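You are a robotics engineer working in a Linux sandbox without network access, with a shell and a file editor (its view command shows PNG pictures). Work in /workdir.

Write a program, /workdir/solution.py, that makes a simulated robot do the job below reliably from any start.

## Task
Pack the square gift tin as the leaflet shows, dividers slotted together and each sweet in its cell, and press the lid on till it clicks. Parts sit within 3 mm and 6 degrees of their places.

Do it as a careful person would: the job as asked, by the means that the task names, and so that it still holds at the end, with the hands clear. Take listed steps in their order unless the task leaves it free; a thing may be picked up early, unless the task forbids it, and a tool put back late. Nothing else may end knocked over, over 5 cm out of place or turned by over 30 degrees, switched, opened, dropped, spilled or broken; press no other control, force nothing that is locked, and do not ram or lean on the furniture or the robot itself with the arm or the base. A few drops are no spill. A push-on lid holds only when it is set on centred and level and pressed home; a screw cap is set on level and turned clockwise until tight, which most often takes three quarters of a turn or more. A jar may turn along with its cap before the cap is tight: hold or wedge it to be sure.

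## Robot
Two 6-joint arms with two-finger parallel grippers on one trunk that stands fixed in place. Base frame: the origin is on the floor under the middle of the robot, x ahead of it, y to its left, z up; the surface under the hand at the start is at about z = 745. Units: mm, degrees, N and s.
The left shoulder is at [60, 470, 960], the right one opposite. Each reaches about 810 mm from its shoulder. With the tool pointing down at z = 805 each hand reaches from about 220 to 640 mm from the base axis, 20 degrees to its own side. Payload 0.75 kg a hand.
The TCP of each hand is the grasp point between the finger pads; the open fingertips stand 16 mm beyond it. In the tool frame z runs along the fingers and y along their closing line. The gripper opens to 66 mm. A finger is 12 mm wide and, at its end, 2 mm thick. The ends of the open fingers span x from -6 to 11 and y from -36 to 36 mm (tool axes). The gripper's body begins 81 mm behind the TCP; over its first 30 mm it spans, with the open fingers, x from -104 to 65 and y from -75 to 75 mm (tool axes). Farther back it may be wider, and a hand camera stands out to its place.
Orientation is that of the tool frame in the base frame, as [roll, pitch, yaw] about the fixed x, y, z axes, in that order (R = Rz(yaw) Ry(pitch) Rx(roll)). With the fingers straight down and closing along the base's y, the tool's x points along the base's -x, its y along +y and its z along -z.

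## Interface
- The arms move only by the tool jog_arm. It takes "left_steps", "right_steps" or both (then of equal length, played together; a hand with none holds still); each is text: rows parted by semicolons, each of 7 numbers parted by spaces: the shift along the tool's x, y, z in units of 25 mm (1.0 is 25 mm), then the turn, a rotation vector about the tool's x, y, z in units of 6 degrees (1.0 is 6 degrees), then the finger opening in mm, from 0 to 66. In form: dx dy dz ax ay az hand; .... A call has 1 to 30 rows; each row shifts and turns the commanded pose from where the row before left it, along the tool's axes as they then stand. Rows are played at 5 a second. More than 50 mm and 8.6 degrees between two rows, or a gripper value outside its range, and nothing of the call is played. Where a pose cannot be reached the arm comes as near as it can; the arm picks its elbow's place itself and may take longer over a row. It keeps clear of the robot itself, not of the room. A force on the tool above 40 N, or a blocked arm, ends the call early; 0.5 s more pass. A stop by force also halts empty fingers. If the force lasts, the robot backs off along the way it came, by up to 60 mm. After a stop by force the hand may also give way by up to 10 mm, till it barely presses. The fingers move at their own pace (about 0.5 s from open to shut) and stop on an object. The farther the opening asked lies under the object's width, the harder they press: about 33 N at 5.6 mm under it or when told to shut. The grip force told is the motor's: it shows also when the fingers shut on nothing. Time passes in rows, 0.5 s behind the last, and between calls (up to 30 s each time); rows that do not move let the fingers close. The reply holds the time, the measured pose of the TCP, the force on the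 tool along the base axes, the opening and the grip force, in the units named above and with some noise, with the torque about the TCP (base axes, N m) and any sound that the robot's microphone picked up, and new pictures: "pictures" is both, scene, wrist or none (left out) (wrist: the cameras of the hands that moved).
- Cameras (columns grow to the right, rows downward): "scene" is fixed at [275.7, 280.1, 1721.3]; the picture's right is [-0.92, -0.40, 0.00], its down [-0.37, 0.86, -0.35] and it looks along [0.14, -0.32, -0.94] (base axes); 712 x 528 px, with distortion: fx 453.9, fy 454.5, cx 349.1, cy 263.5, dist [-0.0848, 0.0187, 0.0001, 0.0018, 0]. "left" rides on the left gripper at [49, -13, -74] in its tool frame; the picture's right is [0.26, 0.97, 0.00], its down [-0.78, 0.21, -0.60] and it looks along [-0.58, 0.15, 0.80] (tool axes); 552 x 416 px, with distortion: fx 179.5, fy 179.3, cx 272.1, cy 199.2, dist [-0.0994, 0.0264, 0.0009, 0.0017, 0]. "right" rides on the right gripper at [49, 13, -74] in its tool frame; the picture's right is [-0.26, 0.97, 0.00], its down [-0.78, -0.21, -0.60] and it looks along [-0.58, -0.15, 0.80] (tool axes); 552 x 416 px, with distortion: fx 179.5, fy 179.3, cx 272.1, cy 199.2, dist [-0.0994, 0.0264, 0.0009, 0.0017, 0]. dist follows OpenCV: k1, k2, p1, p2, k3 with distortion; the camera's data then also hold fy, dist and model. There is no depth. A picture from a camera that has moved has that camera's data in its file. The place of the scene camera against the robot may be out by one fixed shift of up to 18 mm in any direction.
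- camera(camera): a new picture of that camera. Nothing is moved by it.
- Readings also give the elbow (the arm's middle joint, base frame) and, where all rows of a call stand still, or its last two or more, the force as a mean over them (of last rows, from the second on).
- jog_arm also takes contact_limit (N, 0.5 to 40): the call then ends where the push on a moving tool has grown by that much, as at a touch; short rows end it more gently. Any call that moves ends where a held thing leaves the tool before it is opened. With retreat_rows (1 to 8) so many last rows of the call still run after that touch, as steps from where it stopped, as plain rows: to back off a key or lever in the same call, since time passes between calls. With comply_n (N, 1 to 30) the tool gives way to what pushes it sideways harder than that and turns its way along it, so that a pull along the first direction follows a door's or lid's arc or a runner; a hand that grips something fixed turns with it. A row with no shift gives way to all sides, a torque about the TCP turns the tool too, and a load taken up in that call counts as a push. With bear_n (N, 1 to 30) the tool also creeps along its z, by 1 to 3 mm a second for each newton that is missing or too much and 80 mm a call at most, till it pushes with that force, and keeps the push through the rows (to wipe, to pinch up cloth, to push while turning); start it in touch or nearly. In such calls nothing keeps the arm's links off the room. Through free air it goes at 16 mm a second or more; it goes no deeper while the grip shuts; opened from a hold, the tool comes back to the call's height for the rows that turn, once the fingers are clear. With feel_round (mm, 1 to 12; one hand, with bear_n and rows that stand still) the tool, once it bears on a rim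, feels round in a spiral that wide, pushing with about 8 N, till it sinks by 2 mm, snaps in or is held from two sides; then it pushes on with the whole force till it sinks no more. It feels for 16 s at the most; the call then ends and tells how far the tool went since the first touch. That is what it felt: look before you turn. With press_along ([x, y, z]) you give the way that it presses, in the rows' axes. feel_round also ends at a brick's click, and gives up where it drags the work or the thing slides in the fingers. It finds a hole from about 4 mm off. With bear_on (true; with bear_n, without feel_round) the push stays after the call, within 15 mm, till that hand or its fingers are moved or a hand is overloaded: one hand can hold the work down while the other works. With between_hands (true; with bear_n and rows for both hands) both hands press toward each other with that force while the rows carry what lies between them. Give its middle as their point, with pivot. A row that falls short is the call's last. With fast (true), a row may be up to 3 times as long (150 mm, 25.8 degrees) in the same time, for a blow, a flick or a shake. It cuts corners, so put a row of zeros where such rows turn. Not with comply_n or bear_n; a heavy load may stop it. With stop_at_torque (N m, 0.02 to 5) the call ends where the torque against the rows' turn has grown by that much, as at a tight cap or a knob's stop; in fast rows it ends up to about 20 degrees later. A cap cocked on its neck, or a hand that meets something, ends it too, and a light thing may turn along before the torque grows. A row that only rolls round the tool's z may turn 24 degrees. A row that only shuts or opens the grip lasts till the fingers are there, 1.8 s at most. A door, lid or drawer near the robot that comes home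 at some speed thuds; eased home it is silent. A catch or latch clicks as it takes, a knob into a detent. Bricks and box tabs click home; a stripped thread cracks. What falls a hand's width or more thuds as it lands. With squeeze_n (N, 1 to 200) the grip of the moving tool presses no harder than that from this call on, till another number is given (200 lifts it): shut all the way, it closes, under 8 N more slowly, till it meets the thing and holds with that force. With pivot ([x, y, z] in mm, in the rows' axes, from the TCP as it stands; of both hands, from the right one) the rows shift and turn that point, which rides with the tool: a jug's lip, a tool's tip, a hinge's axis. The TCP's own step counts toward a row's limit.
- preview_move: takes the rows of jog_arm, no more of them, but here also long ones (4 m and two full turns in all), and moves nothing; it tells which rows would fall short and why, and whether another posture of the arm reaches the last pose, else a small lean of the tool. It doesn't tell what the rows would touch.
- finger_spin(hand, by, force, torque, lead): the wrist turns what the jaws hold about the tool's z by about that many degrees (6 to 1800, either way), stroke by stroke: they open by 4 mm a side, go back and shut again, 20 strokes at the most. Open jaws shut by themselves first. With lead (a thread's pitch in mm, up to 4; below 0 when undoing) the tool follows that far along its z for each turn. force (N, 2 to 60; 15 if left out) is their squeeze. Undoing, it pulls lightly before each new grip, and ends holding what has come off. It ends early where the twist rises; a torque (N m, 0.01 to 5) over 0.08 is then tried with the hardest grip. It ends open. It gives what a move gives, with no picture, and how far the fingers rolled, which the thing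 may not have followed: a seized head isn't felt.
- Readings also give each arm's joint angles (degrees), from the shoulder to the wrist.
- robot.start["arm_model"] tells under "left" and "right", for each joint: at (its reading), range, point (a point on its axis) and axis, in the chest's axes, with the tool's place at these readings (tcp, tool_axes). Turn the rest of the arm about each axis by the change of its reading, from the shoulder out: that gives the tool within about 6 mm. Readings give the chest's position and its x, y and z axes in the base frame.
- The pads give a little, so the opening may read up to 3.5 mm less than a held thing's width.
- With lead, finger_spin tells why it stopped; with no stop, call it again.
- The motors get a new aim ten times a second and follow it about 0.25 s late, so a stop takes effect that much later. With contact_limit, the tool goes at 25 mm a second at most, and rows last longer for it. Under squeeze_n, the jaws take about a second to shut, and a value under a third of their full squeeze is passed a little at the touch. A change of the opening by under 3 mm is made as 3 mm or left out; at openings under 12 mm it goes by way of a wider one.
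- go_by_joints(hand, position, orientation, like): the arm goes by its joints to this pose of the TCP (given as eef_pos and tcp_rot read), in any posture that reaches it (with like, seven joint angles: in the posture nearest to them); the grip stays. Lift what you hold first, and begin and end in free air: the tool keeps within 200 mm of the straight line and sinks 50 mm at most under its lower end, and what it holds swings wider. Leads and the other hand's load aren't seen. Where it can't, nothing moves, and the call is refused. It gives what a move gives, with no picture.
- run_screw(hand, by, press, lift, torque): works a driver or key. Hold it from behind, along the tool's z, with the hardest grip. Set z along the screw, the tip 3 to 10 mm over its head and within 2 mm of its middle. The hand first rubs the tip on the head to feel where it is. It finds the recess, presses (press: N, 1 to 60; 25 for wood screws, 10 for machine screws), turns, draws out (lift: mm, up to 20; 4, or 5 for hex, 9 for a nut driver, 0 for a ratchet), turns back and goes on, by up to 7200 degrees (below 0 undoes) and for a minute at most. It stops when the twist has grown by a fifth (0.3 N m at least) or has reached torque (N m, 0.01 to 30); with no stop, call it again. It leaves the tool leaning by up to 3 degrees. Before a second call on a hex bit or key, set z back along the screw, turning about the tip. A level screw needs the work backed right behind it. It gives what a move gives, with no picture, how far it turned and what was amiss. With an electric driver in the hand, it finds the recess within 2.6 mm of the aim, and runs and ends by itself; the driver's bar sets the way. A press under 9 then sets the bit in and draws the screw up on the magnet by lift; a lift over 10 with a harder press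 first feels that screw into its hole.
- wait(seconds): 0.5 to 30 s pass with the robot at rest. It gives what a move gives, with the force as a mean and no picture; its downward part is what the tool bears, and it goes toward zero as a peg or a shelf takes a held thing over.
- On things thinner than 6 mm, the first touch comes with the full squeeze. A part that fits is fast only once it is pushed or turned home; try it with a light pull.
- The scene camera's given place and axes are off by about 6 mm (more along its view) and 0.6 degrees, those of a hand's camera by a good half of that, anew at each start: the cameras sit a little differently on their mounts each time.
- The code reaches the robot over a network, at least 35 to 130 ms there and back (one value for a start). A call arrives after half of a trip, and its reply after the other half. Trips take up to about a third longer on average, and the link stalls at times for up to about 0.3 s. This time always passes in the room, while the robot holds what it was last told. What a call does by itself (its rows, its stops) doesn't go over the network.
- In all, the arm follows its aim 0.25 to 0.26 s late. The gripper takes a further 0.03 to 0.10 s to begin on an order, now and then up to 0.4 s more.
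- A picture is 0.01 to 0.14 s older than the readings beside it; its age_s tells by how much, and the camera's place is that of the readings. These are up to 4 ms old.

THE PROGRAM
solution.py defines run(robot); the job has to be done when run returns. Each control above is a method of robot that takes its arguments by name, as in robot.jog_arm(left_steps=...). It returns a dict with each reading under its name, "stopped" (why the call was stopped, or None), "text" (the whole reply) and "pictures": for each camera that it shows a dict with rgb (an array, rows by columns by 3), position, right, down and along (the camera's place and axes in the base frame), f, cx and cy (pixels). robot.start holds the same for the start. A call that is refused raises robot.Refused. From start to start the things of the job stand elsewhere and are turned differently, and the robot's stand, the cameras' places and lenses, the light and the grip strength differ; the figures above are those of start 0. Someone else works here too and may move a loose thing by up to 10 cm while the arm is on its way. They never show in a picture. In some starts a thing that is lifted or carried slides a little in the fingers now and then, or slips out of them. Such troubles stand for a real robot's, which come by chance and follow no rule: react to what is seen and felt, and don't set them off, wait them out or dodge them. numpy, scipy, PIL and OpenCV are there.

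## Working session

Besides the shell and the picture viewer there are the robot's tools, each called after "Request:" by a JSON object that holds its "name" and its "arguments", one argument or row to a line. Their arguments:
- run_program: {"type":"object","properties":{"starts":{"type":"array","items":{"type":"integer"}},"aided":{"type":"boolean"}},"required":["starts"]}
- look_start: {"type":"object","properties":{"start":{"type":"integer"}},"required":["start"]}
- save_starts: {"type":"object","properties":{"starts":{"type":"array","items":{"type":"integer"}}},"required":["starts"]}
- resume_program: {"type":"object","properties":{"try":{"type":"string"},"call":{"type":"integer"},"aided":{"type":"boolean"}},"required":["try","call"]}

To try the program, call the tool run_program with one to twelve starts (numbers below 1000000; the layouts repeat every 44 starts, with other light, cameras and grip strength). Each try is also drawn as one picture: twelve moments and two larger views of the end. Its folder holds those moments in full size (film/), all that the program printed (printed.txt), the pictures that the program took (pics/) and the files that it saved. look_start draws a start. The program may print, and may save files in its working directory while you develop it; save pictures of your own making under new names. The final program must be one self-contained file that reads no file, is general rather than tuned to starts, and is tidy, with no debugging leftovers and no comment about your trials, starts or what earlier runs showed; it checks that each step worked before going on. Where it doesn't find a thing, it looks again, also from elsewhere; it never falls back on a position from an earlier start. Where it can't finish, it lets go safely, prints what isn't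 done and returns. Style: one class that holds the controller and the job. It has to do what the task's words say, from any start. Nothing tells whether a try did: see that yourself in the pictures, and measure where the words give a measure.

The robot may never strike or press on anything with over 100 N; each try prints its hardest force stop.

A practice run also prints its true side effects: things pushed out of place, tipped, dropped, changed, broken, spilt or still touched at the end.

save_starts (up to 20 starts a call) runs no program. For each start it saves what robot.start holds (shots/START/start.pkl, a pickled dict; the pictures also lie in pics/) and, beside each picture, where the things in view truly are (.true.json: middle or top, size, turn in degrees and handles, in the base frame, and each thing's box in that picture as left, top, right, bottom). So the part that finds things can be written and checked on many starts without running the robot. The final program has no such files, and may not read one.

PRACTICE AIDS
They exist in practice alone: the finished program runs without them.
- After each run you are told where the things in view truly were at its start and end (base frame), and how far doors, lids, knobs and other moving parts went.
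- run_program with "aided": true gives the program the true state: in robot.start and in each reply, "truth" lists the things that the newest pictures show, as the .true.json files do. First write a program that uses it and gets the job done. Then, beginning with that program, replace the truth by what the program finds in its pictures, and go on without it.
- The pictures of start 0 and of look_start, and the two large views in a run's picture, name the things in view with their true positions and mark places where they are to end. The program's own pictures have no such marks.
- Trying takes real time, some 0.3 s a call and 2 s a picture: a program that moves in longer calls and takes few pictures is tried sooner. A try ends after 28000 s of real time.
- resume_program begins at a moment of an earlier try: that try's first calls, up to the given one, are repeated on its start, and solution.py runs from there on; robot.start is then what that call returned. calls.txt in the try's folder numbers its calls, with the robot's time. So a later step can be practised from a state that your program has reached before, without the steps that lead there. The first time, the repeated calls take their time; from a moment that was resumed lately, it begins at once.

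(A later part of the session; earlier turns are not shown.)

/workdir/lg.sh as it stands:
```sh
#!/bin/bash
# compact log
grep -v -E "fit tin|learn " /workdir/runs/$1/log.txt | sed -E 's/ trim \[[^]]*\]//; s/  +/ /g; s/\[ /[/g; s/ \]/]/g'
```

```bash
cd /workdir && cat > tr.sh <<'E'
#!/bin/bash
# tr.sh RUN before [count]: lines before troubles
/workdir/lg.sh $1 | grep -v -E "^ #[0-9]+ (move|fingers)" | grep -m ${3:-99} -B $2 TROUBLE | cut -c1-190
E
chmod +x tr.sh; ./tr.sh 019_start6 7 2; echo; ./tr.sh 019_start15 4 3; echo; ./tr.sh 019_start11 4 4; echo; ./tr.sh 019_start1 4
```

```text
 fit card [47, 48] at [378.4 36.2 747.9] 2.0 d [-3.1 0. -0.2 0.1 0.1 0.1] n 106 0.84
 follow card in tin [-2.7 30.12 2.96] [0.14 0.15 -0.04] tip [2.89 -0.21 14.]
 OFFSET card [0. 30. 4.] [-2.7 0.12 -1.04 0.14 0.15 -0.04]
SNAP 150 ('card', array([0., -30., 4.])) t 350
 PICK left card [398. 329.] [0. -30.] cost 4.1 lean 8 roll 0 0 yaw -96 turn -180
 fit card [49] at [398.2 328.9 752.9] 84.6 d [-0.2 -0.7 -0. -0. -0. 0.4] n 40 0.67
 fit card [50] at [397.9 329. 752.9] 84.5 d [0. 0.4 -0. -0. 0. -0.1] n 19 0.58
TROUBLE the card is not where it was
--
 fit card [51] at [477.3 320.7 751.5] 84.0 d [0.9 0.3 -1.5 -0.2 0.1 0.] n 71 0.89
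 fit card [51] at [437.4 326.2 752.2] 83.8 d [-1.1 1. -0.8 -0.2 0. -0.2] n 59 0.75
 fit card [51] at [397.9 329. 752.9] 84.4 d [1.8 0.3 -0.1 -0.1 -0. 0.4] n 76 0.95
 stock [('card', [477.0, 321.0], 84, 0.87), ('card', [437.0, 326.0], 84, 0.69), ('card', [398.0, 329.0], 84, 0.62)]
 PICK left card [398. 329.] [0. -30.] cost 4.1 lean 8 roll 0 0 yaw -96 turn -180
 fit card [52] at [398. 329.3 752.9] 84.5 d [0.3 -0. -0. -0. -0. 0.] n 42 0.70
 fit card [53] at [398.1 329.3 752.9] 84.6 d [0. -0.1 0. 0. -0. 0.1] n 21 0.60
TROUBLE the card is not where it was

SNAP 102 ('card', array([0., -30., 4.])) t 251
 PICK left card [293. 276.] [0. -30.] cost 1.2 lean 0 roll 0 0 yaw -97 turn 0
 fit card [34] at [293.4 277.5 751.4] 83.1 d [1.1 -0.6 -0. -0.1 -0. -0.1] n 62 0.97
 fit card [35] at [293.6 277.4 751.4] 83.1 d [0. -0.2 0. 0. -0. 0.1] n 23 0.88
TROUBLE the card is not where it was
--
SNAP 184 ('card', array([0., 30., 4.])) t 363
 PICK left card [333. 268.] [0. 30.] cost 3.6 lean 8 roll 0 0 yaw -97 turn 0
 fit card [70] at [332.5 271.5 752.5] 82.9 d [3.4 0.9 -0.1 -0. -0. 0.1] n 52 0.93
 fit card [71] at [332.2 271.5 752.4] 82.9 d [0. 0.3 -0. -0. -0. -0.] n 19 0.79
TROUBLE the card is not where it was
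--
 stock [('card', [410.0, 261.0], 83, 0.73), ('card', [332.0, 268.0], 83, 0.5), ('card', [370.0, 251.0], 83, 0.38)]
 PICK left card [332. 268.] [0. 30.] cost 3.6 lean 8 roll 0 0 yaw -97 turn 0
 fit card [75] at [332.4 272.1 752.4] 82.9 d [3.6 0.4 -0.1 -0. -0. 0.4] n 55 0.96
 fit card [76] at [332.4 272.1 752.4] 82.9 d [-0. -0. 0. 0. -0. -0.] n 18 0.75
TROUBLE the card is not where it was

 OFFSET fudge [60. -60. 4.] [-59.43 121.61 -0.19 0.01 0.16 -1.59]
 PICK left fudge [313. 13.] [60. -60.] cost 8.9 lean 0 roll 0 4 yaw -0 turn 0
 fit fudge [115] at [312.9 13.8 748.3] 91.3 d [0.9 0.3 -0.4 0. -0.1 1.7] n 52 0.87
 fit fudge [116] at [306.1 13.9 747.7] 90.9 d [0.3 6.8 -0.6 -0. 0. -0.4] n 24 0.56
TROUBLE the fudge is not where it was
--
 fit fudge [125] at [434.9 15.3 748.9] 91.1 d [0. 0. 0. -0. -0. -0.] n 0 0.00
 PICK left fudge [313. 14.] [60. -60.] cost 8.9 lean 0 roll 0 4 yaw 1 turn 0
 fit fudge [126] at [313.3 13.8 748.3] 90.4 d [0.2 -0.6 -0.5 0. 0. -1.1] n 49 0.82
 fit fudge [127] at [307. 14. 747.7] 90.8 d [0.2 6.3 -0.6 -0. 0. 0.4] n 22 0.48
TROUBLE the fudge is not where it was
--
 fit fudge [136] at [435.1 15.3 748.9] 91.1 d [-0. 0. 0. -0. -0. -0.] n 0 0.00
 PICK left fudge [313. 14.] [60. -60.] cost 8.9 lean 0 roll 0 4 yaw 2 turn 0
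 fit fudge [137] at [313.1 13.9 748.4] 91.6 d [0.2 -0.2 -0.4 0. -0.1 -0.1] n 49 0.82
 fit fudge [138] at [313.2 14. 747.9] 91.3 d [0.1 -0.1 -0.5 0. -0.1 -0.3] n 36 0.60
TROUBLE the fudge is not where it was
--
 OFFSET fudge [-60. -60. 4.] [-1.89 0.95 0.4 -0.12 -0.07 -2.17]
 PICK right fudge [436. -46.] [-60. -60.] cost 14.2 lean 0 roll -4 -4 yaw 89 turn 0
 fit fudge [163] at [435.6 -46.1 748.3] 89.3 d [-0.5 0.2 -0.6 -0.1 -0. -0.1] n 46 0.77
 fit fudge [164] at [435.6 -49.2 748.1] 89.3 d [-3. -0.1 -0.3 -0. -0. 0.] n 26 0.46
TROUBLE the fudge is not where it was

 OFFSET snowball [60. 0. 4.] [-0.3 -0.02 0.15 -0.04 -0.03 0.04]
SNAP 465 ('snowball', array([0., -60., 4.])) t 861
 PICK right snowball [482. -299.] [0. -60.] cost 3.0 lean 4 roll 0 0 yaw 15 turn -105
 fit snowball [137] at [481.6 -299.3 748.9] -0.0 d [0. -0. 0. 0. 0. -0.] n 0 0.00
TROUBLE the snowball is not where it was
```

```bash
cd /workdir && ls && wc -l src/*.py && cat build.sh && cat src/a_geo.py
```

```text
__pycache__
build.sh
cal1.pkl
cal1.py
cal2.pkl
cal2.py
cal3.pkl
cal3.py
cal4.py
cal5.pkl
cal5.py
cal6.py
dv.py
ed.py
exp
fr.py
fr2.py
fr3.py
fr4.py
lay.py
lg.sh
mont.py
pics
pl.py
rs.sh
runs
sh.py
shots
solution.py
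src
start0
sv.py
t1.py
t10.py
t11.py
t12.py
t13.py
t14.py
t2.py
t3.py
t4.py
t5.py
t6.py
t7.py
t8.py
t9.py
tr.sh
v
vt.py
zv.py
  200 src/a_geo.py
  376 src/b_vis.py
  240 src/c_plan.py
  146 src/d_ctl.py
  178 src/e_see.py
  177 src/f_hand.py
  195 src/g_job.py
    4 src/y_run.py
   77 src/z_dev.py
 1593 total
#!/bin/bash
# build.sh final | build.sh dev [exp/file.py]
cd /workdir
if [ "$1" = final ]; then cat src/[a-y]_*.py > solution.py; else cat src/[a-z]_*.py $2 > solution.py; fi
python -m py_compile solution.py && wc -l solution.py
"""Packs the square gift tin as its leaflet shows and presses the lid on.

Poses are 4 x 4 matrices in the base frame (mm), angles are degrees. A thing's own frame has
its origin in the middle of its underside; the tin's x axis runs from guide to guide.
"""
import itertools
import math
from types import SimpleNamespace

import cv2
import numpy as np
from scipy import ndimage
from scipy.optimize import least_squares
from scipy.spatial import ConvexHull, distance
from scipy.spatial.transform import Rotation

LEFT, RIGHT = "left", "right"
OTHER, SIGN = {LEFT: RIGHT, RIGHT: LEFT}, {LEFT: 1, RIGHT: -1}
TABLE = 745.0
CLEAR = TABLE + 100.0                                       # fingertips this high pass over everything

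# The arm: shoulder to elbow, elbow to wrist, wrist to TCP.
UPPER, FORE, WRIST = 305.85, 300.0, 199.73
SHOULDER = np.array([60.0, 470.0, 960.0])
REACH = 596.0
TIP = np.array([3.8, 0.0, 15.7])                            # middle of the fingertips, tool frame
SHOWN_GAP = 30.0                                            # opening at which a camera measures its fingers

# The things.
TIN_IN, TIN_OUT, TIN_FLOOR, TIN_TOP = 90.0, 92.5, 4.0, 54.0
SLOT, CELL = 30.0, 60.0
SIZE = {"tin": (185.0, 185.0, TIN_TOP), "lid": (192.6, 192.6, 17.0), "card": (179.0, 2.4, 28.0),
        "blondie": (32.0, 32.0, 18.0), "fudge": (29.0, 29.0, 21.0), "snowball": (33.0, 33.0, 32.0)}
SWEETS = ("blondie", "fudge", "snowball")
PERIOD = {"tin": 90, "lid": 90, "card": 180, "blondie": 90, "fudge": 90, "snowball": 15}
FOOT = {"tin": 0.0, "lid": 0.0, "card": 8.0, "blondie": 4.0, "fudge": 4.0, "snowball": 4.0}   # on rack or tray
BALL_RADIUS, FRILL_TOP, PECAN = 15.5, 16.4, 22.5
CASE_RINGS = (15.1, FRILL_TOP), (16.6, FRILL_TOP), (13.4, 0.0)      # radius and height: lip inside, outside, foot
LID_PRINT, LID_BEAD, KNOB_TOP, LID_HOME = 83.4, 2.5, 44.0, 40.5


# ---------------------------------------------------------------------------------- geometry

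def shift(x=0.0, y=0.0, z=0.0):
    pose = np.eye(4)
    pose[:3, 3] = x, y, z
    return pose


def turn(axis, angle):
    i, j = {"x": (1, 2), "y": (2, 0), "z": (0, 1)}[axis]
    c, s = math.cos(math.radians(angle)), math.sin(math.radians(angle))
    pose = np.eye(4)
    pose[i, i], pose[i, j], pose[j, i], pose[j, j] = c, -s, s, c
    return pose


def twist(vector):
    """The pose made of a shift and a rotation vector."""
    pose = shift(*vector[:3])
    pose[:3, :3] = Rotation.from_rotvec(vector[3:], degrees=True).as_matrix()
    return pose


def untwist(pose):
    return np.r_[pose[:3, 3], Rotation.from_matrix(pose[:3, :3]).as_rotvec(degrees=True)]


def inverse(pose):
    return np.linalg.inv(pose)


def carry(pose, points):
    return np.asarray(points, float) @ pose[:3, :3].T + pose[:3, 3]


def yaw_of(pose):
    return math.degrees(math.atan2(pose[1, 0], pose[0, 0]))


def tilt_of(pose):
    return math.degrees(math.acos(np.clip(pose[2, 2], -1, 1)))


def level(pose, z=None):
    """The same place and heading without any tilt."""
    return shift(pose[0, 3], pose[1, 3], pose[2, 3] if z is None else z) @ turn("z", yaw_of(pose))


def apart(a, b):
    """Distance between two poses as seen from above."""
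    return math.hypot(*(a[:2, 3] - b[:2, 3]))


def wrap(angle, period=360.0):
    return (angle + period / 2) % period - period / 2


def turned_like(pose, model, period):
    """Of the poses that a symmetric thing cannot tell apart, the one nearest to the model."""
    return pose @ turn("z", period * round(yaw_of(inverse(pose) @ model) / period))


def blend(a, b, part):
    step = untwist(inverse(a) @ b)
    return a @ twist(step * part)


def pointing_down(yaw, lean):
    """The tool with its fingertips at the origin; its camera faces yaw, its fingers lean that way."""
    return turn("z", yaw) @ turn("y", 180 - lean) @ shift(*-TIP)


def shoulder(side):
    return SHOULDER * (1, SIGN[side], 1)


def bearing(side, point):
    """The direction from the shoulder to a point, as seen from above."""
    x, y = point[:2] - shoulder(side)[:2]
    return math.degrees(math.atan2(y, x))


def tool_pose(side, q):
    return (shift(*shoulder(side)) @ turn("z", q[0]) @ turn("y", q[1]) @ shift(z=UPPER) @ turn("y", q[2])
            @ shift(z=FORE) @ turn("z", q[3]) @ turn("y", q[4]) @ turn("z", q[5]) @ shift(z=WRIST))


def joints_for(side, pose):
    """Elbow-up joint angles for a tool pose; a pose beyond reach gives a straight elbow."""
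    x, y, z = pose[:3, 3] - WRIST * pose[:3, 2] - shoulder(side)
    bend = math.acos(np.clip((x * x + y * y + z * z - UPPER ** 2 - FORE ** 2) / (2 * UPPER * FORE), -1, 1))
    lift = math.atan2(math.hypot(x, y), z) - math.atan2(FORE * math.sin(bend), UPPER + FORE * math.cos(bend))
    waist, lift, bend = np.degrees([math.atan2(y, x), lift, bend])
    rest = (turn("z", waist) @ turn("y", lift + bend)).T @ pose
    wrist = [math.atan2(rest[1, 2], rest[0, 2]), math.acos(np.clip(rest[2, 2], -1, 1)),
             math.atan2(rest[2, 1], -rest[2, 0])]
    return np.r_[waist, lift, bend, np.degrees(wrist)]


def sag(q):
    """How far the arm's weight draws each joint past its aim."""
    upper, fore, hand = np.sin(np.radians(np.cumsum(q[[1, 2, 4]])))
    return np.array([0, 0.79 * upper + 0.61 * fore + 0.32 * hand, 0.51 * fore - 0.13 * hand, 0, 0.08 * hand, 0])


def friction(q):
    """How far each joint trails its aim while it moves."""
    return np.array([0.11, 0.11 + 0.64 * abs(sag(q)[1]), 0.33, 0.16, 0.13, 0.12])


def box(low, high):
    """A convex solid as rows (normal, offset); it is where all of them are negative."""
    return np.r_[np.c_[np.eye(3), -np.array(high, float)], np.c_[-np.eye(3), np.array(low, float)]]


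def placed(solid, pose):
    return solid @ inverse(pose)


def body(kind, margin=0.0):
    x, y, z = SIZE[kind]
    return box((-x / 2 - margin, -y / 2 - margin, -margin), (x / 2 + margin, y / 2 + margin, z + margin))


def corners(*sections):
    """The corners of rectangles given as (x from, x to, y from, y to, z)."""
    return np.array([(x, y, s[4]) for s in sections for x in s[:2] for y in s[2:4]], float)


def hull(sections):
    return np.unique(ConvexHull(corners(*sections)).equations.round(6), axis=0)


FINGER = [hull([(-3.5, 11, -1.5, 3, 17.5), (-22, 21, 2, 26, -36), (-28, 21, 3, 28, -50)]),
          hull([(10, 22, 3, 28, -33), (10, 27.5, 3, 28, -39), (10, 29, 3, 29, -48), (10, 26, 3, 30, -57)]),
          hull([(-28, 21, 3, 29, -48), (-28, 21, 3, 29, -82)])]
PALM = box((-104, -75, -200), (30, 75, -78))
TIN_WALLS = [placed(box((TIN_IN, -TIN_OUT, 0), (TIN_OUT, TIN_OUT, TIN_TOP)), turn("z", 90 * k)) for k in range(4)]
RACK = box((-67, -30, -8), (67, 30, 7))


def finger_frames(tool, gap):
    return [tool @ np.diag([1.0, sign, 1, 1]) @ shift(y=gap / 2) for sign in (1, -1)]


def gripper(tool, gap):
    return [placed(part, frame) for frame in finger_frames(tool, gap) for part in FINGER] + [placed(PALM, tool)]


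def blocked(eye, points, solids, near=0.0, far=0.995):
    """Which sight lines meet a solid between near and far (the point itself lies at 1)."""
    hit = np.zeros(len(points), bool)
    for solid in solids:
        rate = (points - eye) @ solid[:, :3].T + 1e-9
        cross = -(solid[:, :3] @ eye + solid[:, 3]) / rate
        hit |= (np.where(rate < 0, cross, near).max(1, initial=near)
                < np.where(rate > 0, cross, far).min(1, initial=far))
    return hit
```

```bash
cd /workdir && cat src/b_vis.py
```

```text
# ------------------------------------------------------------------------------------ vision

def project(view, points):
    local = (points - view.pose[:3, 3]) @ view.pose[:3, :3]
    depth = np.maximum(local[..., 2], 1e-3)
    x, y = np.clip(local[..., 0] / depth, -9, 9), np.clip(local[..., 1] / depth, -9, 9)
    k1, k2, p1, p2, k3 = view.dist
    r = x * x + y * y
    gain = 1 + np.polyval([k3, k2, k1, 0], np.minimum(r, view.field))
    bent = np.stack([x * gain + 2 * p1 * x * y + p2 * (r + 2 * x * x),
                     y * gain + 2 * p2 * x * y + p1 * (r + 2 * y * y)], -1)
    return bent * view.focal + view.centre


def in_picture(view, pixels, border=3):
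    return np.all((pixels > border) & (pixels < np.array(view.rgb.shape[1::-1]) - 1 - border), -1)


def sample(image, pixels):
    return cv2.remap(image, pixels.astype(np.float32), None, cv2.INTER_LINEAR, borderMode=cv2.BORDER_REPLICATE)


def make_view(picture):
    pose = shift(*picture["position"])
    pose[:3, :3] = Rotation.from_matrix(np.array([picture[k] for k in ("right", "down", "along")]).T).as_matrix()
    focal = np.array([picture["f"], picture.get("fy", picture["f"])])
    centre = np.array([picture["cx"], picture["cy"]]) - 0.5
    return SimpleNamespace(rgb=np.asarray(picture["rgb"], np.float32), pose=pose, focal=focal, centre=centre,
                           dist=picture.get("dist", np.zeros(5)), field=1.6 * np.sum((centre / focal) ** 2),
                           side=None, hands=[])


def ramp(value, low, high):
    return np.clip((value - low) / (high - low), 0, 1)


def colour(name, rgb):
    """How surely (0 to 1) each pixel has the named colour."""
    r, g, b = np.moveaxis(rgb / (rgb.max(-1, keepdims=True) + 12), -1, 0)
    if name == "green":
        return ramp(g - np.maximum(r, b), 0.03, 0.14)
    if name == "red":
        return ramp(r - g - np.abs(g - b), 0.22, 0.42)
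    return ramp(g - b, 0.05, 0.14) * ramp(2 * g - r - b, -0.12, -0.04) * ramp(r - g, -0.05, -0.01)


# Each kind of edge: the colour mix that rises outward across it, the colour that must end there,
# and the rise that counts as a clear edge.
EDGE_KINDS = {"rim": ((1, -2, 1), None, 24), "floor": ((0, 0, -1), None, 20), "red": ((-1, 2, -1), None, 40),
              "frill": ((1, -1, 0), None, 14), "case": ((0, 1, 0), None, 40), "any": ((1, 1, 1), None, 30),
              "dark": ((0.3, 0.4, 0.3), None, 40),
              "green": ((0.8, 0, 0.2), "green", 24), "orange": ((-0.55, 0, 1), None, 36),
              "brown": ((-0.3, 1, 0.1), None, 32)}


def edge(kind, start, end, outward, spacing=4.0):
    """Points along a straight edge, with its direction and a step toward its outer side."""
    start, end = np.array(start, float), np.array(end, float)
    length = np.linalg.norm(end - start)
    count = max(1, round(length / spacing))
    points = start + np.outer((np.arange(count) + 0.5) / count, end - start)
    return kind, points, np.tile((end - start) / length, (count, 1)), np.tile(np.array(outward, float), (count, 1))


def outline(kind, size, eye, spacing, bevel=0.0):
    """The edges of a box that part it from its background as seen from the eye."""
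    half = np.array(size) / 2
    middle = np.array([0, 0, half[2]])
    edges = []
    for along, sa, sb in itertools.product(range(3), (1, -1), (1, -1)):
        axis, a, b = np.roll(np.eye(3), -along, 0) * [[1], [sa], [sb]]
        at = middle + (a + b) * half
        if ((eye - at) @ a > 0) != ((eye - at) @ b > 0) and half[along] > 2:
            outward = np.cross(axis, eye - at)
            outward *= np.sign(outward @ (a + b)) / np.linalg.norm(outward)
            at = at + bevel * (outward - a - b)
            run = axis * (half - bevel - 1)
            edges.append(edge(kind, at - run, at + run, outward, spacing[along]))
    return edges


def square(edges_of_side, eye):
    """The edges of one side of a square thing, repeated on all four."""
    edges = []
    for k in range(4):
        quarter = turn("z", 90 * k)[:3, :3]
        edges += [(kind, *(part @ quarter.T for part in parts)) for kind, *parts in edges_of_side(eye @ quarter)]
    return edges


def tin_edges(eye):
    def side(eye):
        band = (1.95, 0, -13 if eye[0] - TIN_OUT > 0.02 * (eye[2] - TIN_TOP) else 0)
        edges = [edge("rim", (91.2, -86, TIN_TOP), (91.2, 86, TIN_TOP), band)]
        for a, b in ((-86, -38), (-22, 22), (38, 86)):
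            kind, points, along, outward = edge("floor", (TIN_IN, a, TIN_FLOOR), (TIN_IN, b, TIN_FLOOR), (1, 0, 0))
            mouth = points + (eye - points) * (TIN_TOP - TIN_FLOOR) / (eye[2] - TIN_FLOOR)
            seen = np.abs(mouth[:, :2]).max(1) < TIN_IN - 5
            edges.append((kind, points[seen], along[seen], outward[seen]))
        return edges
    return square(side, eye)


def lid_edges(eye):
    half, top = SIZE["lid"][0] / 2, SIZE["lid"][2]

    def side(eye):
        z = LID_BEAD if eye[0] > half else top
        return [edge("rim", (LID_PRINT, -80, top), (LID_PRINT, 80, top), (half - LID_PRINT, 0, 0)),
                edge("red", (half, -86, z), (half, 86, z), (1, 0, 0))]
    return square(side, eye)


def snowball_edges(eye):
    """Where the red paper case meets the ball, the outline of the case, and that of the ball over it."""
    angle = np.radians(np.arange(0, 360, 10.0))
    outward = np.c_[np.cos(angle), np.sin(angle), 0 * angle]
    inner, top, foot = (outward * radius + (0, 0, z) for radius, z in CASE_RINGS)
    facing = np.sum((eye - top) * outward, 1) / (eye - top)[:, 2]
    outer = np.where(facing[:, None] > 0.3, foot, top)
    near, along = facing > -0.3, np.cross((0, 0, 1), outward)
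    sight = eye - (0, 0, FRILL_TOP)
    frame, sine = Rotation.align_vectors([sight], [(0, 0, 1)])[0], BALL_RADIUS / np.linalg.norm(sight)
    normal = frame.apply(outward * math.sqrt(1 - sine ** 2) + (0, 0, sine))
    far = normal[:, 2] > 0.3
    return [("frill", inner[near], along[near], outward[near]), ("case", outer[near], along[near], outward[near]),
            ("any", normal[far] * BALL_RADIUS + (0, 0, FRILL_TOP), frame.apply(along)[far], normal[far])]


def finger_edges(eye):
    one = [edge("dark", (9.6, 2.2, 12.1), (13.5, 11.1, -7.5), (0.5, 1, 0.5), 2.5),
           edge("dark", (7.6, 0, 15.67), (-0.3, 0, 15.67), (0, -1, 0.5), 1.3),
           edge("dark", (-3.3, 0.57, 10), (-14.5, 3.68, -21), (-0.3, -1, 0), 4)]
    return [(kind, (points + (0, SHOWN_GAP / 2, 0)) * flip, along * flip, outward * flip)
            for kind, points, along, outward in one for flip in ((1, 1, 1), (1, -1, 1))]


EDGES = {"tin": tin_edges, "lid": lid_edges, "snowball": snowball_edges, "fingers": finger_edges,
         "card": lambda eye: outline("green", SIZE["card"], eye, (4, 4, 2)),
         "fudge": lambda eye: outline("brown", SIZE["fudge"], eye, (2, 2, 2.5), 1.5),
         "blondie": lambda eye: outline("orange", SIZE["blondie"], eye, (2, 2, 2.5), 1.5)}


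def edge_strength(kind, profiles, width):
    """How clearly an edge shows at each half pixel of each profile; 1 is a clear edge."""
    mix, inside, clear = EDGE_KINDS[kind]
    signal = (100 * np.log(profiles + 20) if kind in ("frill", "case") else profiles) @ np.float32(mix) / clear
    strength = 4 * ndimage.gaussian_filter1d(signal, 1.2, axis=1, order=1)
    if kind == "any":
        strength = 4 * np.linalg.norm(ndimage.gaussian_filter1d(profiles, 1.2, axis=1, order=1), axis=2) / clear
    if kind == "rim":
        ridge = -10 * ndimage.gaussian_filter1d(signal, 2, axis=1, order=2)
        strength = np.where(width[:, None] < 2.6, ridge, strength)
    if inside:
        member = colour(inside, profiles)
        ends = ndimage.maximum_filter1d(np.roll(member, 3, 1), 3, axis=1) - np.roll(member, -4, 1)
        strength *= ramp(ndimage.maximum_filter1d(ends, 3, axis=1), 0.1, 0.5)
    return strength


def visible_edges(view, kind, pose, solids=(), alike=()):
    """The edge points of a thing that no solid hides and that lie on no like-coloured one, by kind of edge.

    Each has its pixel, the edge's direction and outward normal there, the width of the band
    outside it, and its motion along the normal per unit of the thing's own twist.
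    """
    eye = view.pose[:3, 3]
    edges = sorted(EDGES[kind](carry(inverse(pose), eye)), key=lambda e: e[0])
    for name, group in itertools.groupby(edges, key=lambda e: e[0]):
        points, along, outward = (np.concatenate(part) for part in list(zip(*group))[1:])
        world = carry(pose, points)
        pixels = project(view, world)
        seen = in_picture(view, pixels) & ~blocked(eye, world, [*view.hands, *solids])
        seen &= ~blocked(eye, world, alike, 0, 9)
        if seen.any():
            points, along, outward, pixels = points[seen], along[seen], outward[seen], pixels[seen]
            flow = np.stack([project(view, carry(pose, points + 0.1 * axis)) - pixels for axis in np.eye(3)], -1) * 10
            tangent = np.einsum("nij,nj->ni", flow, along)
            tangent /= np.linalg.norm(tangent, axis=1, keepdims=True) + 1e-9
            normal = tangent[:, ::-1] * (1, -1)
            width = np.einsum("ni,nij,nj->n", normal, flow, outward)
            normal *= np.where(width < 0, -1, 1)[:, None]
            pull = np.einsum("ni,nij->nj", normal, flow)
            yield SimpleNamespace(name=name, pixels=pixels, tangent=tangent, normal=normal, width=np.abs(width),
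                                  motion=np.c_[pull, np.radians(np.cross(points, pull))])


def search_edges(view, kind, pose, radius, solids, alike):
    """Looks across each visible edge point, up to radius pixels either way.

    Gives the strengths found, each point's motion and where on its profile the edge is expected.
    """
    steps = np.arange(-2 * radius - 8, 2 * radius + 9) / 2
    found = [(np.zeros((0, len(steps) - 14)), np.zeros((0, 6)), np.zeros(0))]
    for part in visible_edges(view, kind, pose, solids, alike):
        line = part.pixels[:, None] + part.normal[:, None] * steps[:, None]
        profiles = np.mean([sample(view.rgb, line + k * part.tangent[:, None]) for k in (-1.5, -0.5, 0.5, 1.5)], 0)
        found.append((edge_strength(part.name, profiles, part.width)[:, 7:-7], part.motion,
                      np.where((part.name == "rim") & (part.width < 2.6), part.width / 2, 0)))
    return [np.concatenate(part) for part in zip(*found)]


def vote(strength, motion, mean, spread):
    """The twist that lays most edge points on an edge, by a narrowing random search."""
    random = np.random.default_rng(0)
    middle = strength.shape[1] // 2
    votes = np.pad(ramp(strength, 0.25, 1), ((0, 0), (1, 1)))
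    tries = mean + random.normal(size=(4000, 6)) * spread
    for blur in np.geomspace(max(middle / 6, 2), 2, 6):
        smooth = ndimage.gaussian_filter1d(ndimage.maximum_filter1d(votes, int(blur) | 1, axis=1), blur / 1.5, axis=1)
        smooth[:, [0, -1]] = 0
        index = np.clip(np.rint(2 * tries @ motion.T).astype(int) + middle + 1, 0, votes.shape[1] - 1)
        score = smooth[np.arange(len(motion)), index].sum(1) - 0.3 * np.sum(((tries - mean) / spread) ** 2, 1)
        best = tries[np.argsort(-score)[:60]]
        a, b, c = random.integers(60, size=(3, 1500))
        tries = np.r_[best, best[a // 2] + 0.45 * (best[b] - best[c])]
    return best[0]


def nearest_peaks(strength, expected, radius):
    """Offset (pixels) and weight of the edge on each profile that is clearest and nearest."""
    before, here, after = strength[:, :-2], strength[:, 1:-1], strength[:, 2:]
    place = (np.arange(here.shape[1]) - here.shape[1] // 2) / 2 - expected[:, None]
    merit = np.where((here >= before) & (here > after), here, 0) / (1 + (place / radius) ** 2)
    at = np.arange(len(here)), merit.argmax(1)
    curve = np.minimum(before[at] - 2 * here[at] + after[at], -1e-6)
    offset = place[at] + np.clip((before[at] - after[at]) / curve, -1, 1) / 4
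    return offset, ramp(here[at], 0.3, 1) * (merit[at] > 0)


def fit(kind, guess, views, spread, radius=6, solids=(), alike=()):
    """Refines a thing's pose on its edges. Spread is the guess's doubt in the thing's own axes.

    The result holds the pose, how many edge points agree with it, their share of those that
    should show, and the pose's information matrix.
    """
    spread = np.array(spread, float)
    result = SimpleNamespace(pose=guess, count=0.0, share=0.0, information=np.zeros((6, 6)))
    for span in [r for r in (radius, radius // 3) if r > 4] + [4, 2, 2]:
        found = [search_edges(view, kind, result.pose, span, solids, alike) for view in views]
        strength, motion, expected = (np.concatenate(part) for part in zip(*found))
        if len(motion) < 6:
            result.count = result.share = 0.0
            break
        back = untwist(inverse(result.pose) @ guess)
        if span > 4:
            result.pose = result.pose @ twist(vote(strength, motion, back, spread))
            continue
        offset, clear = nearest_peaks(strength, expected, span)
        step = np.zeros(6)
        for scale in np.geomspace(span / 2, 0.4, 5):
            weight = clear / (1 + ((motion @ step - offset) / scale) ** 2) / 0.7 ** 2
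            result.information = motion.T @ (motion * weight[:, None])
            step = np.linalg.solve(result.information + np.diag(spread ** -2),
                                   motion.T @ (weight * offset) + back / spread ** 2)
        result.pose = result.pose @ twist(step)
        result.count = float(np.sum((clear > 0.15) & (np.abs(motion @ step - offset) < 0.9)))
        result.share = result.count / len(motion)
    return result


# What each thing looks like from above: the height to look at, the score that is worth a closer look,
# and zones (feature, weight, from, to) given as distances outside its footprint.
LOOKS = {"tin": (TIN_TOP, 0.1, [("rim", 0.7, -4, 4), ("cream", 0.3, -22, -5), ("cream", -0.4, 6, 16),
                                ("rim", -1.0, -93, -9)]),
         "lid": (17, 0.4, [("red", 0.8, -10, -1), ("red", -0.8, 6, 16), ("rim", 0.5, -96, -14)]),
         "card": (22, 0.35, [("green", 1, -2, 1.5), ("green", -0.7, 12, 22), ("red", -1, -2, 20)]),
         "fudge": (16, 0.55, [("dark", 1, -8, -1), ("dark", -1, 8, 14)]),
         "blondie": (13, 0.5, [("orange", 1, -16, -1), ("orange", -1, 7, 13)]),
         "snowball": (FRILL_TOP, 0.25, [("line", 1, -2, 2), ("line", -1, -17, -7), ("line", -0.5, 9, 14),
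                                        ("dark", -2, -17, -5), ("orange", -2, -17, 0)])}


def features(view, pixels, pitch):
    """Maps (0 to 1) of what marks the things, on a level plane whose points show at these pixels."""
    smooth = cv2.GaussianBlur(view.rgb, (0, 0), 0.6)
    redness = smooth @ np.float32([1, -2, 1]) / (cv2.dilate(smooth[..., 0], np.ones((5, 5))) + 40)
    thin = cv2.morphologyEx(np.maximum(redness, -0.03), cv2.MORPH_TOPHAT, np.ones((9, 9)))
    rgb = sample(view.rgb, pixels)
    r, g, b = np.moveaxis(rgb / (cv2.medianBlur(np.uint8(rgb), int(80 / pitch) | 1) + np.float32(8)), -1, 0)
    line = cv2.morphologyEx(g, cv2.MORPH_BLACKHAT, cv2.getStructuringElement(cv2.MORPH_ELLIPSE, (7, 7)))
    maps = {name: colour(name, rgb) for name in ("green", "red", "cream")}
    maps.update(rim=sample(cv2.dilate(ramp(thin, 0.06, 0.16), np.ones((2, 2))), pixels), line=ramp(line, 0.04, 0.16),
                dark=ramp(g, 0.8, 0.62) * ramp(g - b, 0.22, 0.12), orange=ramp(g - b, 0.08, 0.18) * ramp(r, 0.4, 0.55))
    return maps


def find(kind, view, area, count=1, solids=(), foot=None):
    """The likeliest places of a kind of thing within an area (x from, x to, y from, y to), best first."""
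    height, least, zones = LOOKS[kind]
    length, width, _ = SIZE[kind]
    pitch = 3.0 if width > 100 else 1.5
    foot = TABLE + (FOOT[kind] if foot is None else foot)
    extent = math.ceil((math.hypot(length, width) / 2 + 22) / pitch)
    xs, ys = (np.arange(low - extent * pitch, high + extent * pitch, pitch) for low, high in (area[:2], area[2:]))
    plane = np.stack(np.meshgrid(xs, ys, [foot + height], indexing="ij"), -1)[:, :, 0]
    pixels = project(view, plane)
    free = ~blocked(view.pose[:3, 3], plane[::3, ::3].reshape(-1, 3), [*view.hands, *solids])
    free = np.kron(free.reshape(plane[::3, ::3].shape[:2]), np.ones((3, 3)))[:len(xs), :len(ys)]
    seen = in_picture(view, pixels) * free
    maps = {name: np.float32(feature * seen) for name, feature in features(view, pixels, pitch).items()}
    grid = np.stack(np.meshgrid(*[np.arange(-extent, extent + 1) * pitch] * 2, indexing="ij"), -1)
    best, heading = np.full(seen.shape, -9.0), np.zeros(seen.shape)
    for yaw in range(0, PERIOD[kind], 3 if length > 100 else 15):
        local = np.abs(grid @ turn("z", yaw)[:2, :2])
        outside = np.hypot(*local.T) - length / 2 if kind == "snowball" else (local - (length / 2, width / 2)).max(-1)
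        kernels = {}
        for name, weight, low, high in zones:
            zone = (outside >= low) & (outside <= high)
            kernels[name] = kernels.get(name, 0) + weight * zone / zone.sum()
        score = sum(cv2.filter2D(maps[name], -1, np.float32(kernel)) for name, kernel in kernels.items())
        heading[score > best] = yaw
        best = np.maximum(best, score)
    best, heading, plane = (part[extent:-extent, extent:-extent] for part in (best, heading, plane))
    places = []
    while len(places) < count and best.max() > least:
        at = np.unravel_index(best.argmax(), best.shape)
        places.append((best[at], shift(*plane[at][:2], foot) @ turn("z", heading[at])))
        best[overlaps(kind, places[-1][1], plane)] = -9
    return places


def overlaps(kind, pose, points):
    """Whether a thing of the same kind at these points would be the one at this pose."""
    local = np.abs(carry(inverse(pose), points))
    return (local[..., 0] < 0.85 * SIZE[kind][0]) & (local[..., 1] < max(0.85 * SIZE[kind][1], 24))


def marks(view, pose, points, step, solids=()):
    """Colours at those points of a thing that show, and on both sides of each, one step away."""
    world = carry(pose, np.array(points, float) + np.multiply.outer((0, 1, -1), step)[:, None])
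    pixels = project(view, world)
    hidden = blocked(view.pose[:3, 3], world.reshape(-1, 3), [*view.hands, *solids]).reshape(3, -1)
    return np.log(sample(view.rgb, pixels) + 20)[:, np.all(in_picture(view, pixels) & ~hidden, 0)]


def guide_evidence(view, tin):
    """Above zero where the dark guides show on the walls that this pose of the tin puts them on."""
    points = list(itertools.product((-86, 86), (-33, -27, 27, 33), (12, 18, 24, 30)))
    here, *beside = marks(view, tin, points, (0, 19, 0), [placed(wall, tin) for wall in TIN_WALLS])[..., 1]
    return float(np.sum(np.clip(np.min(beside, 0) - here, 0, 0.4) - 0.15))


def notches(view, card):
    """How much a divider's top edge differs at the slots from the edge beside them."""
    found = []
    for slot in (-SLOT, SLOT):
        points = list(itertools.product(slot + np.arange(-3, 4), [0], (25, 28)))
        here, before, after = marks(view, card, points, (9, 0, 0))
        if len(here) == len(points):
            change = np.linalg.norm(here - (before + after) / 2, axis=1) - np.linalg.norm(before - after, axis=1) / 2
            found.append(np.sort(change)[-4:].mean())
    return min(found, default=0.22)


def along_pecan(view, fudge):
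    """The pose of a piece of fudge, turned so that its x axis runs along the oval pecan."""
    points = np.array(list(itertools.product(range(-12, 13), range(-12, 13), [PECAN])))
    warmth = sample(view.rgb, project(view, carry(fudge, points))[None])[0] @ (1, 0, -1)
    nut = points[warmth >= np.percentile(warmth, 72)]
    return fudge @ turn("z", 90 * (nut[:, 1].std() > nut[:, 0].std()))


def table_edge(view, known):
    """The x of the table's front edge, which is known to lie before that x."""
    xs = np.arange(known + 12, 130, -2.0)
    plane = np.stack(np.meshgrid(xs, np.arange(-160, 161, 8.0), [TABLE], indexing="ij"), -1)[:, :, 0]
    pixels = project(view, plane)
    seen = in_picture(view, pixels) & ~blocked(view.pose[:3, 3], plane.reshape(-1, 3), view.hands).reshape(len(xs), -1)
    blue = np.log(sample(view.rgb, pixels)[..., 2] + 20)
    for row in range(6, len(xs)):
        both = seen[row] & seen[row - 6]
        if both.sum() < 8 or np.mean(blue[row - 6, both] - blue[row, both] > 0.25) > 0.7:
            return xs[row]
    return known
```

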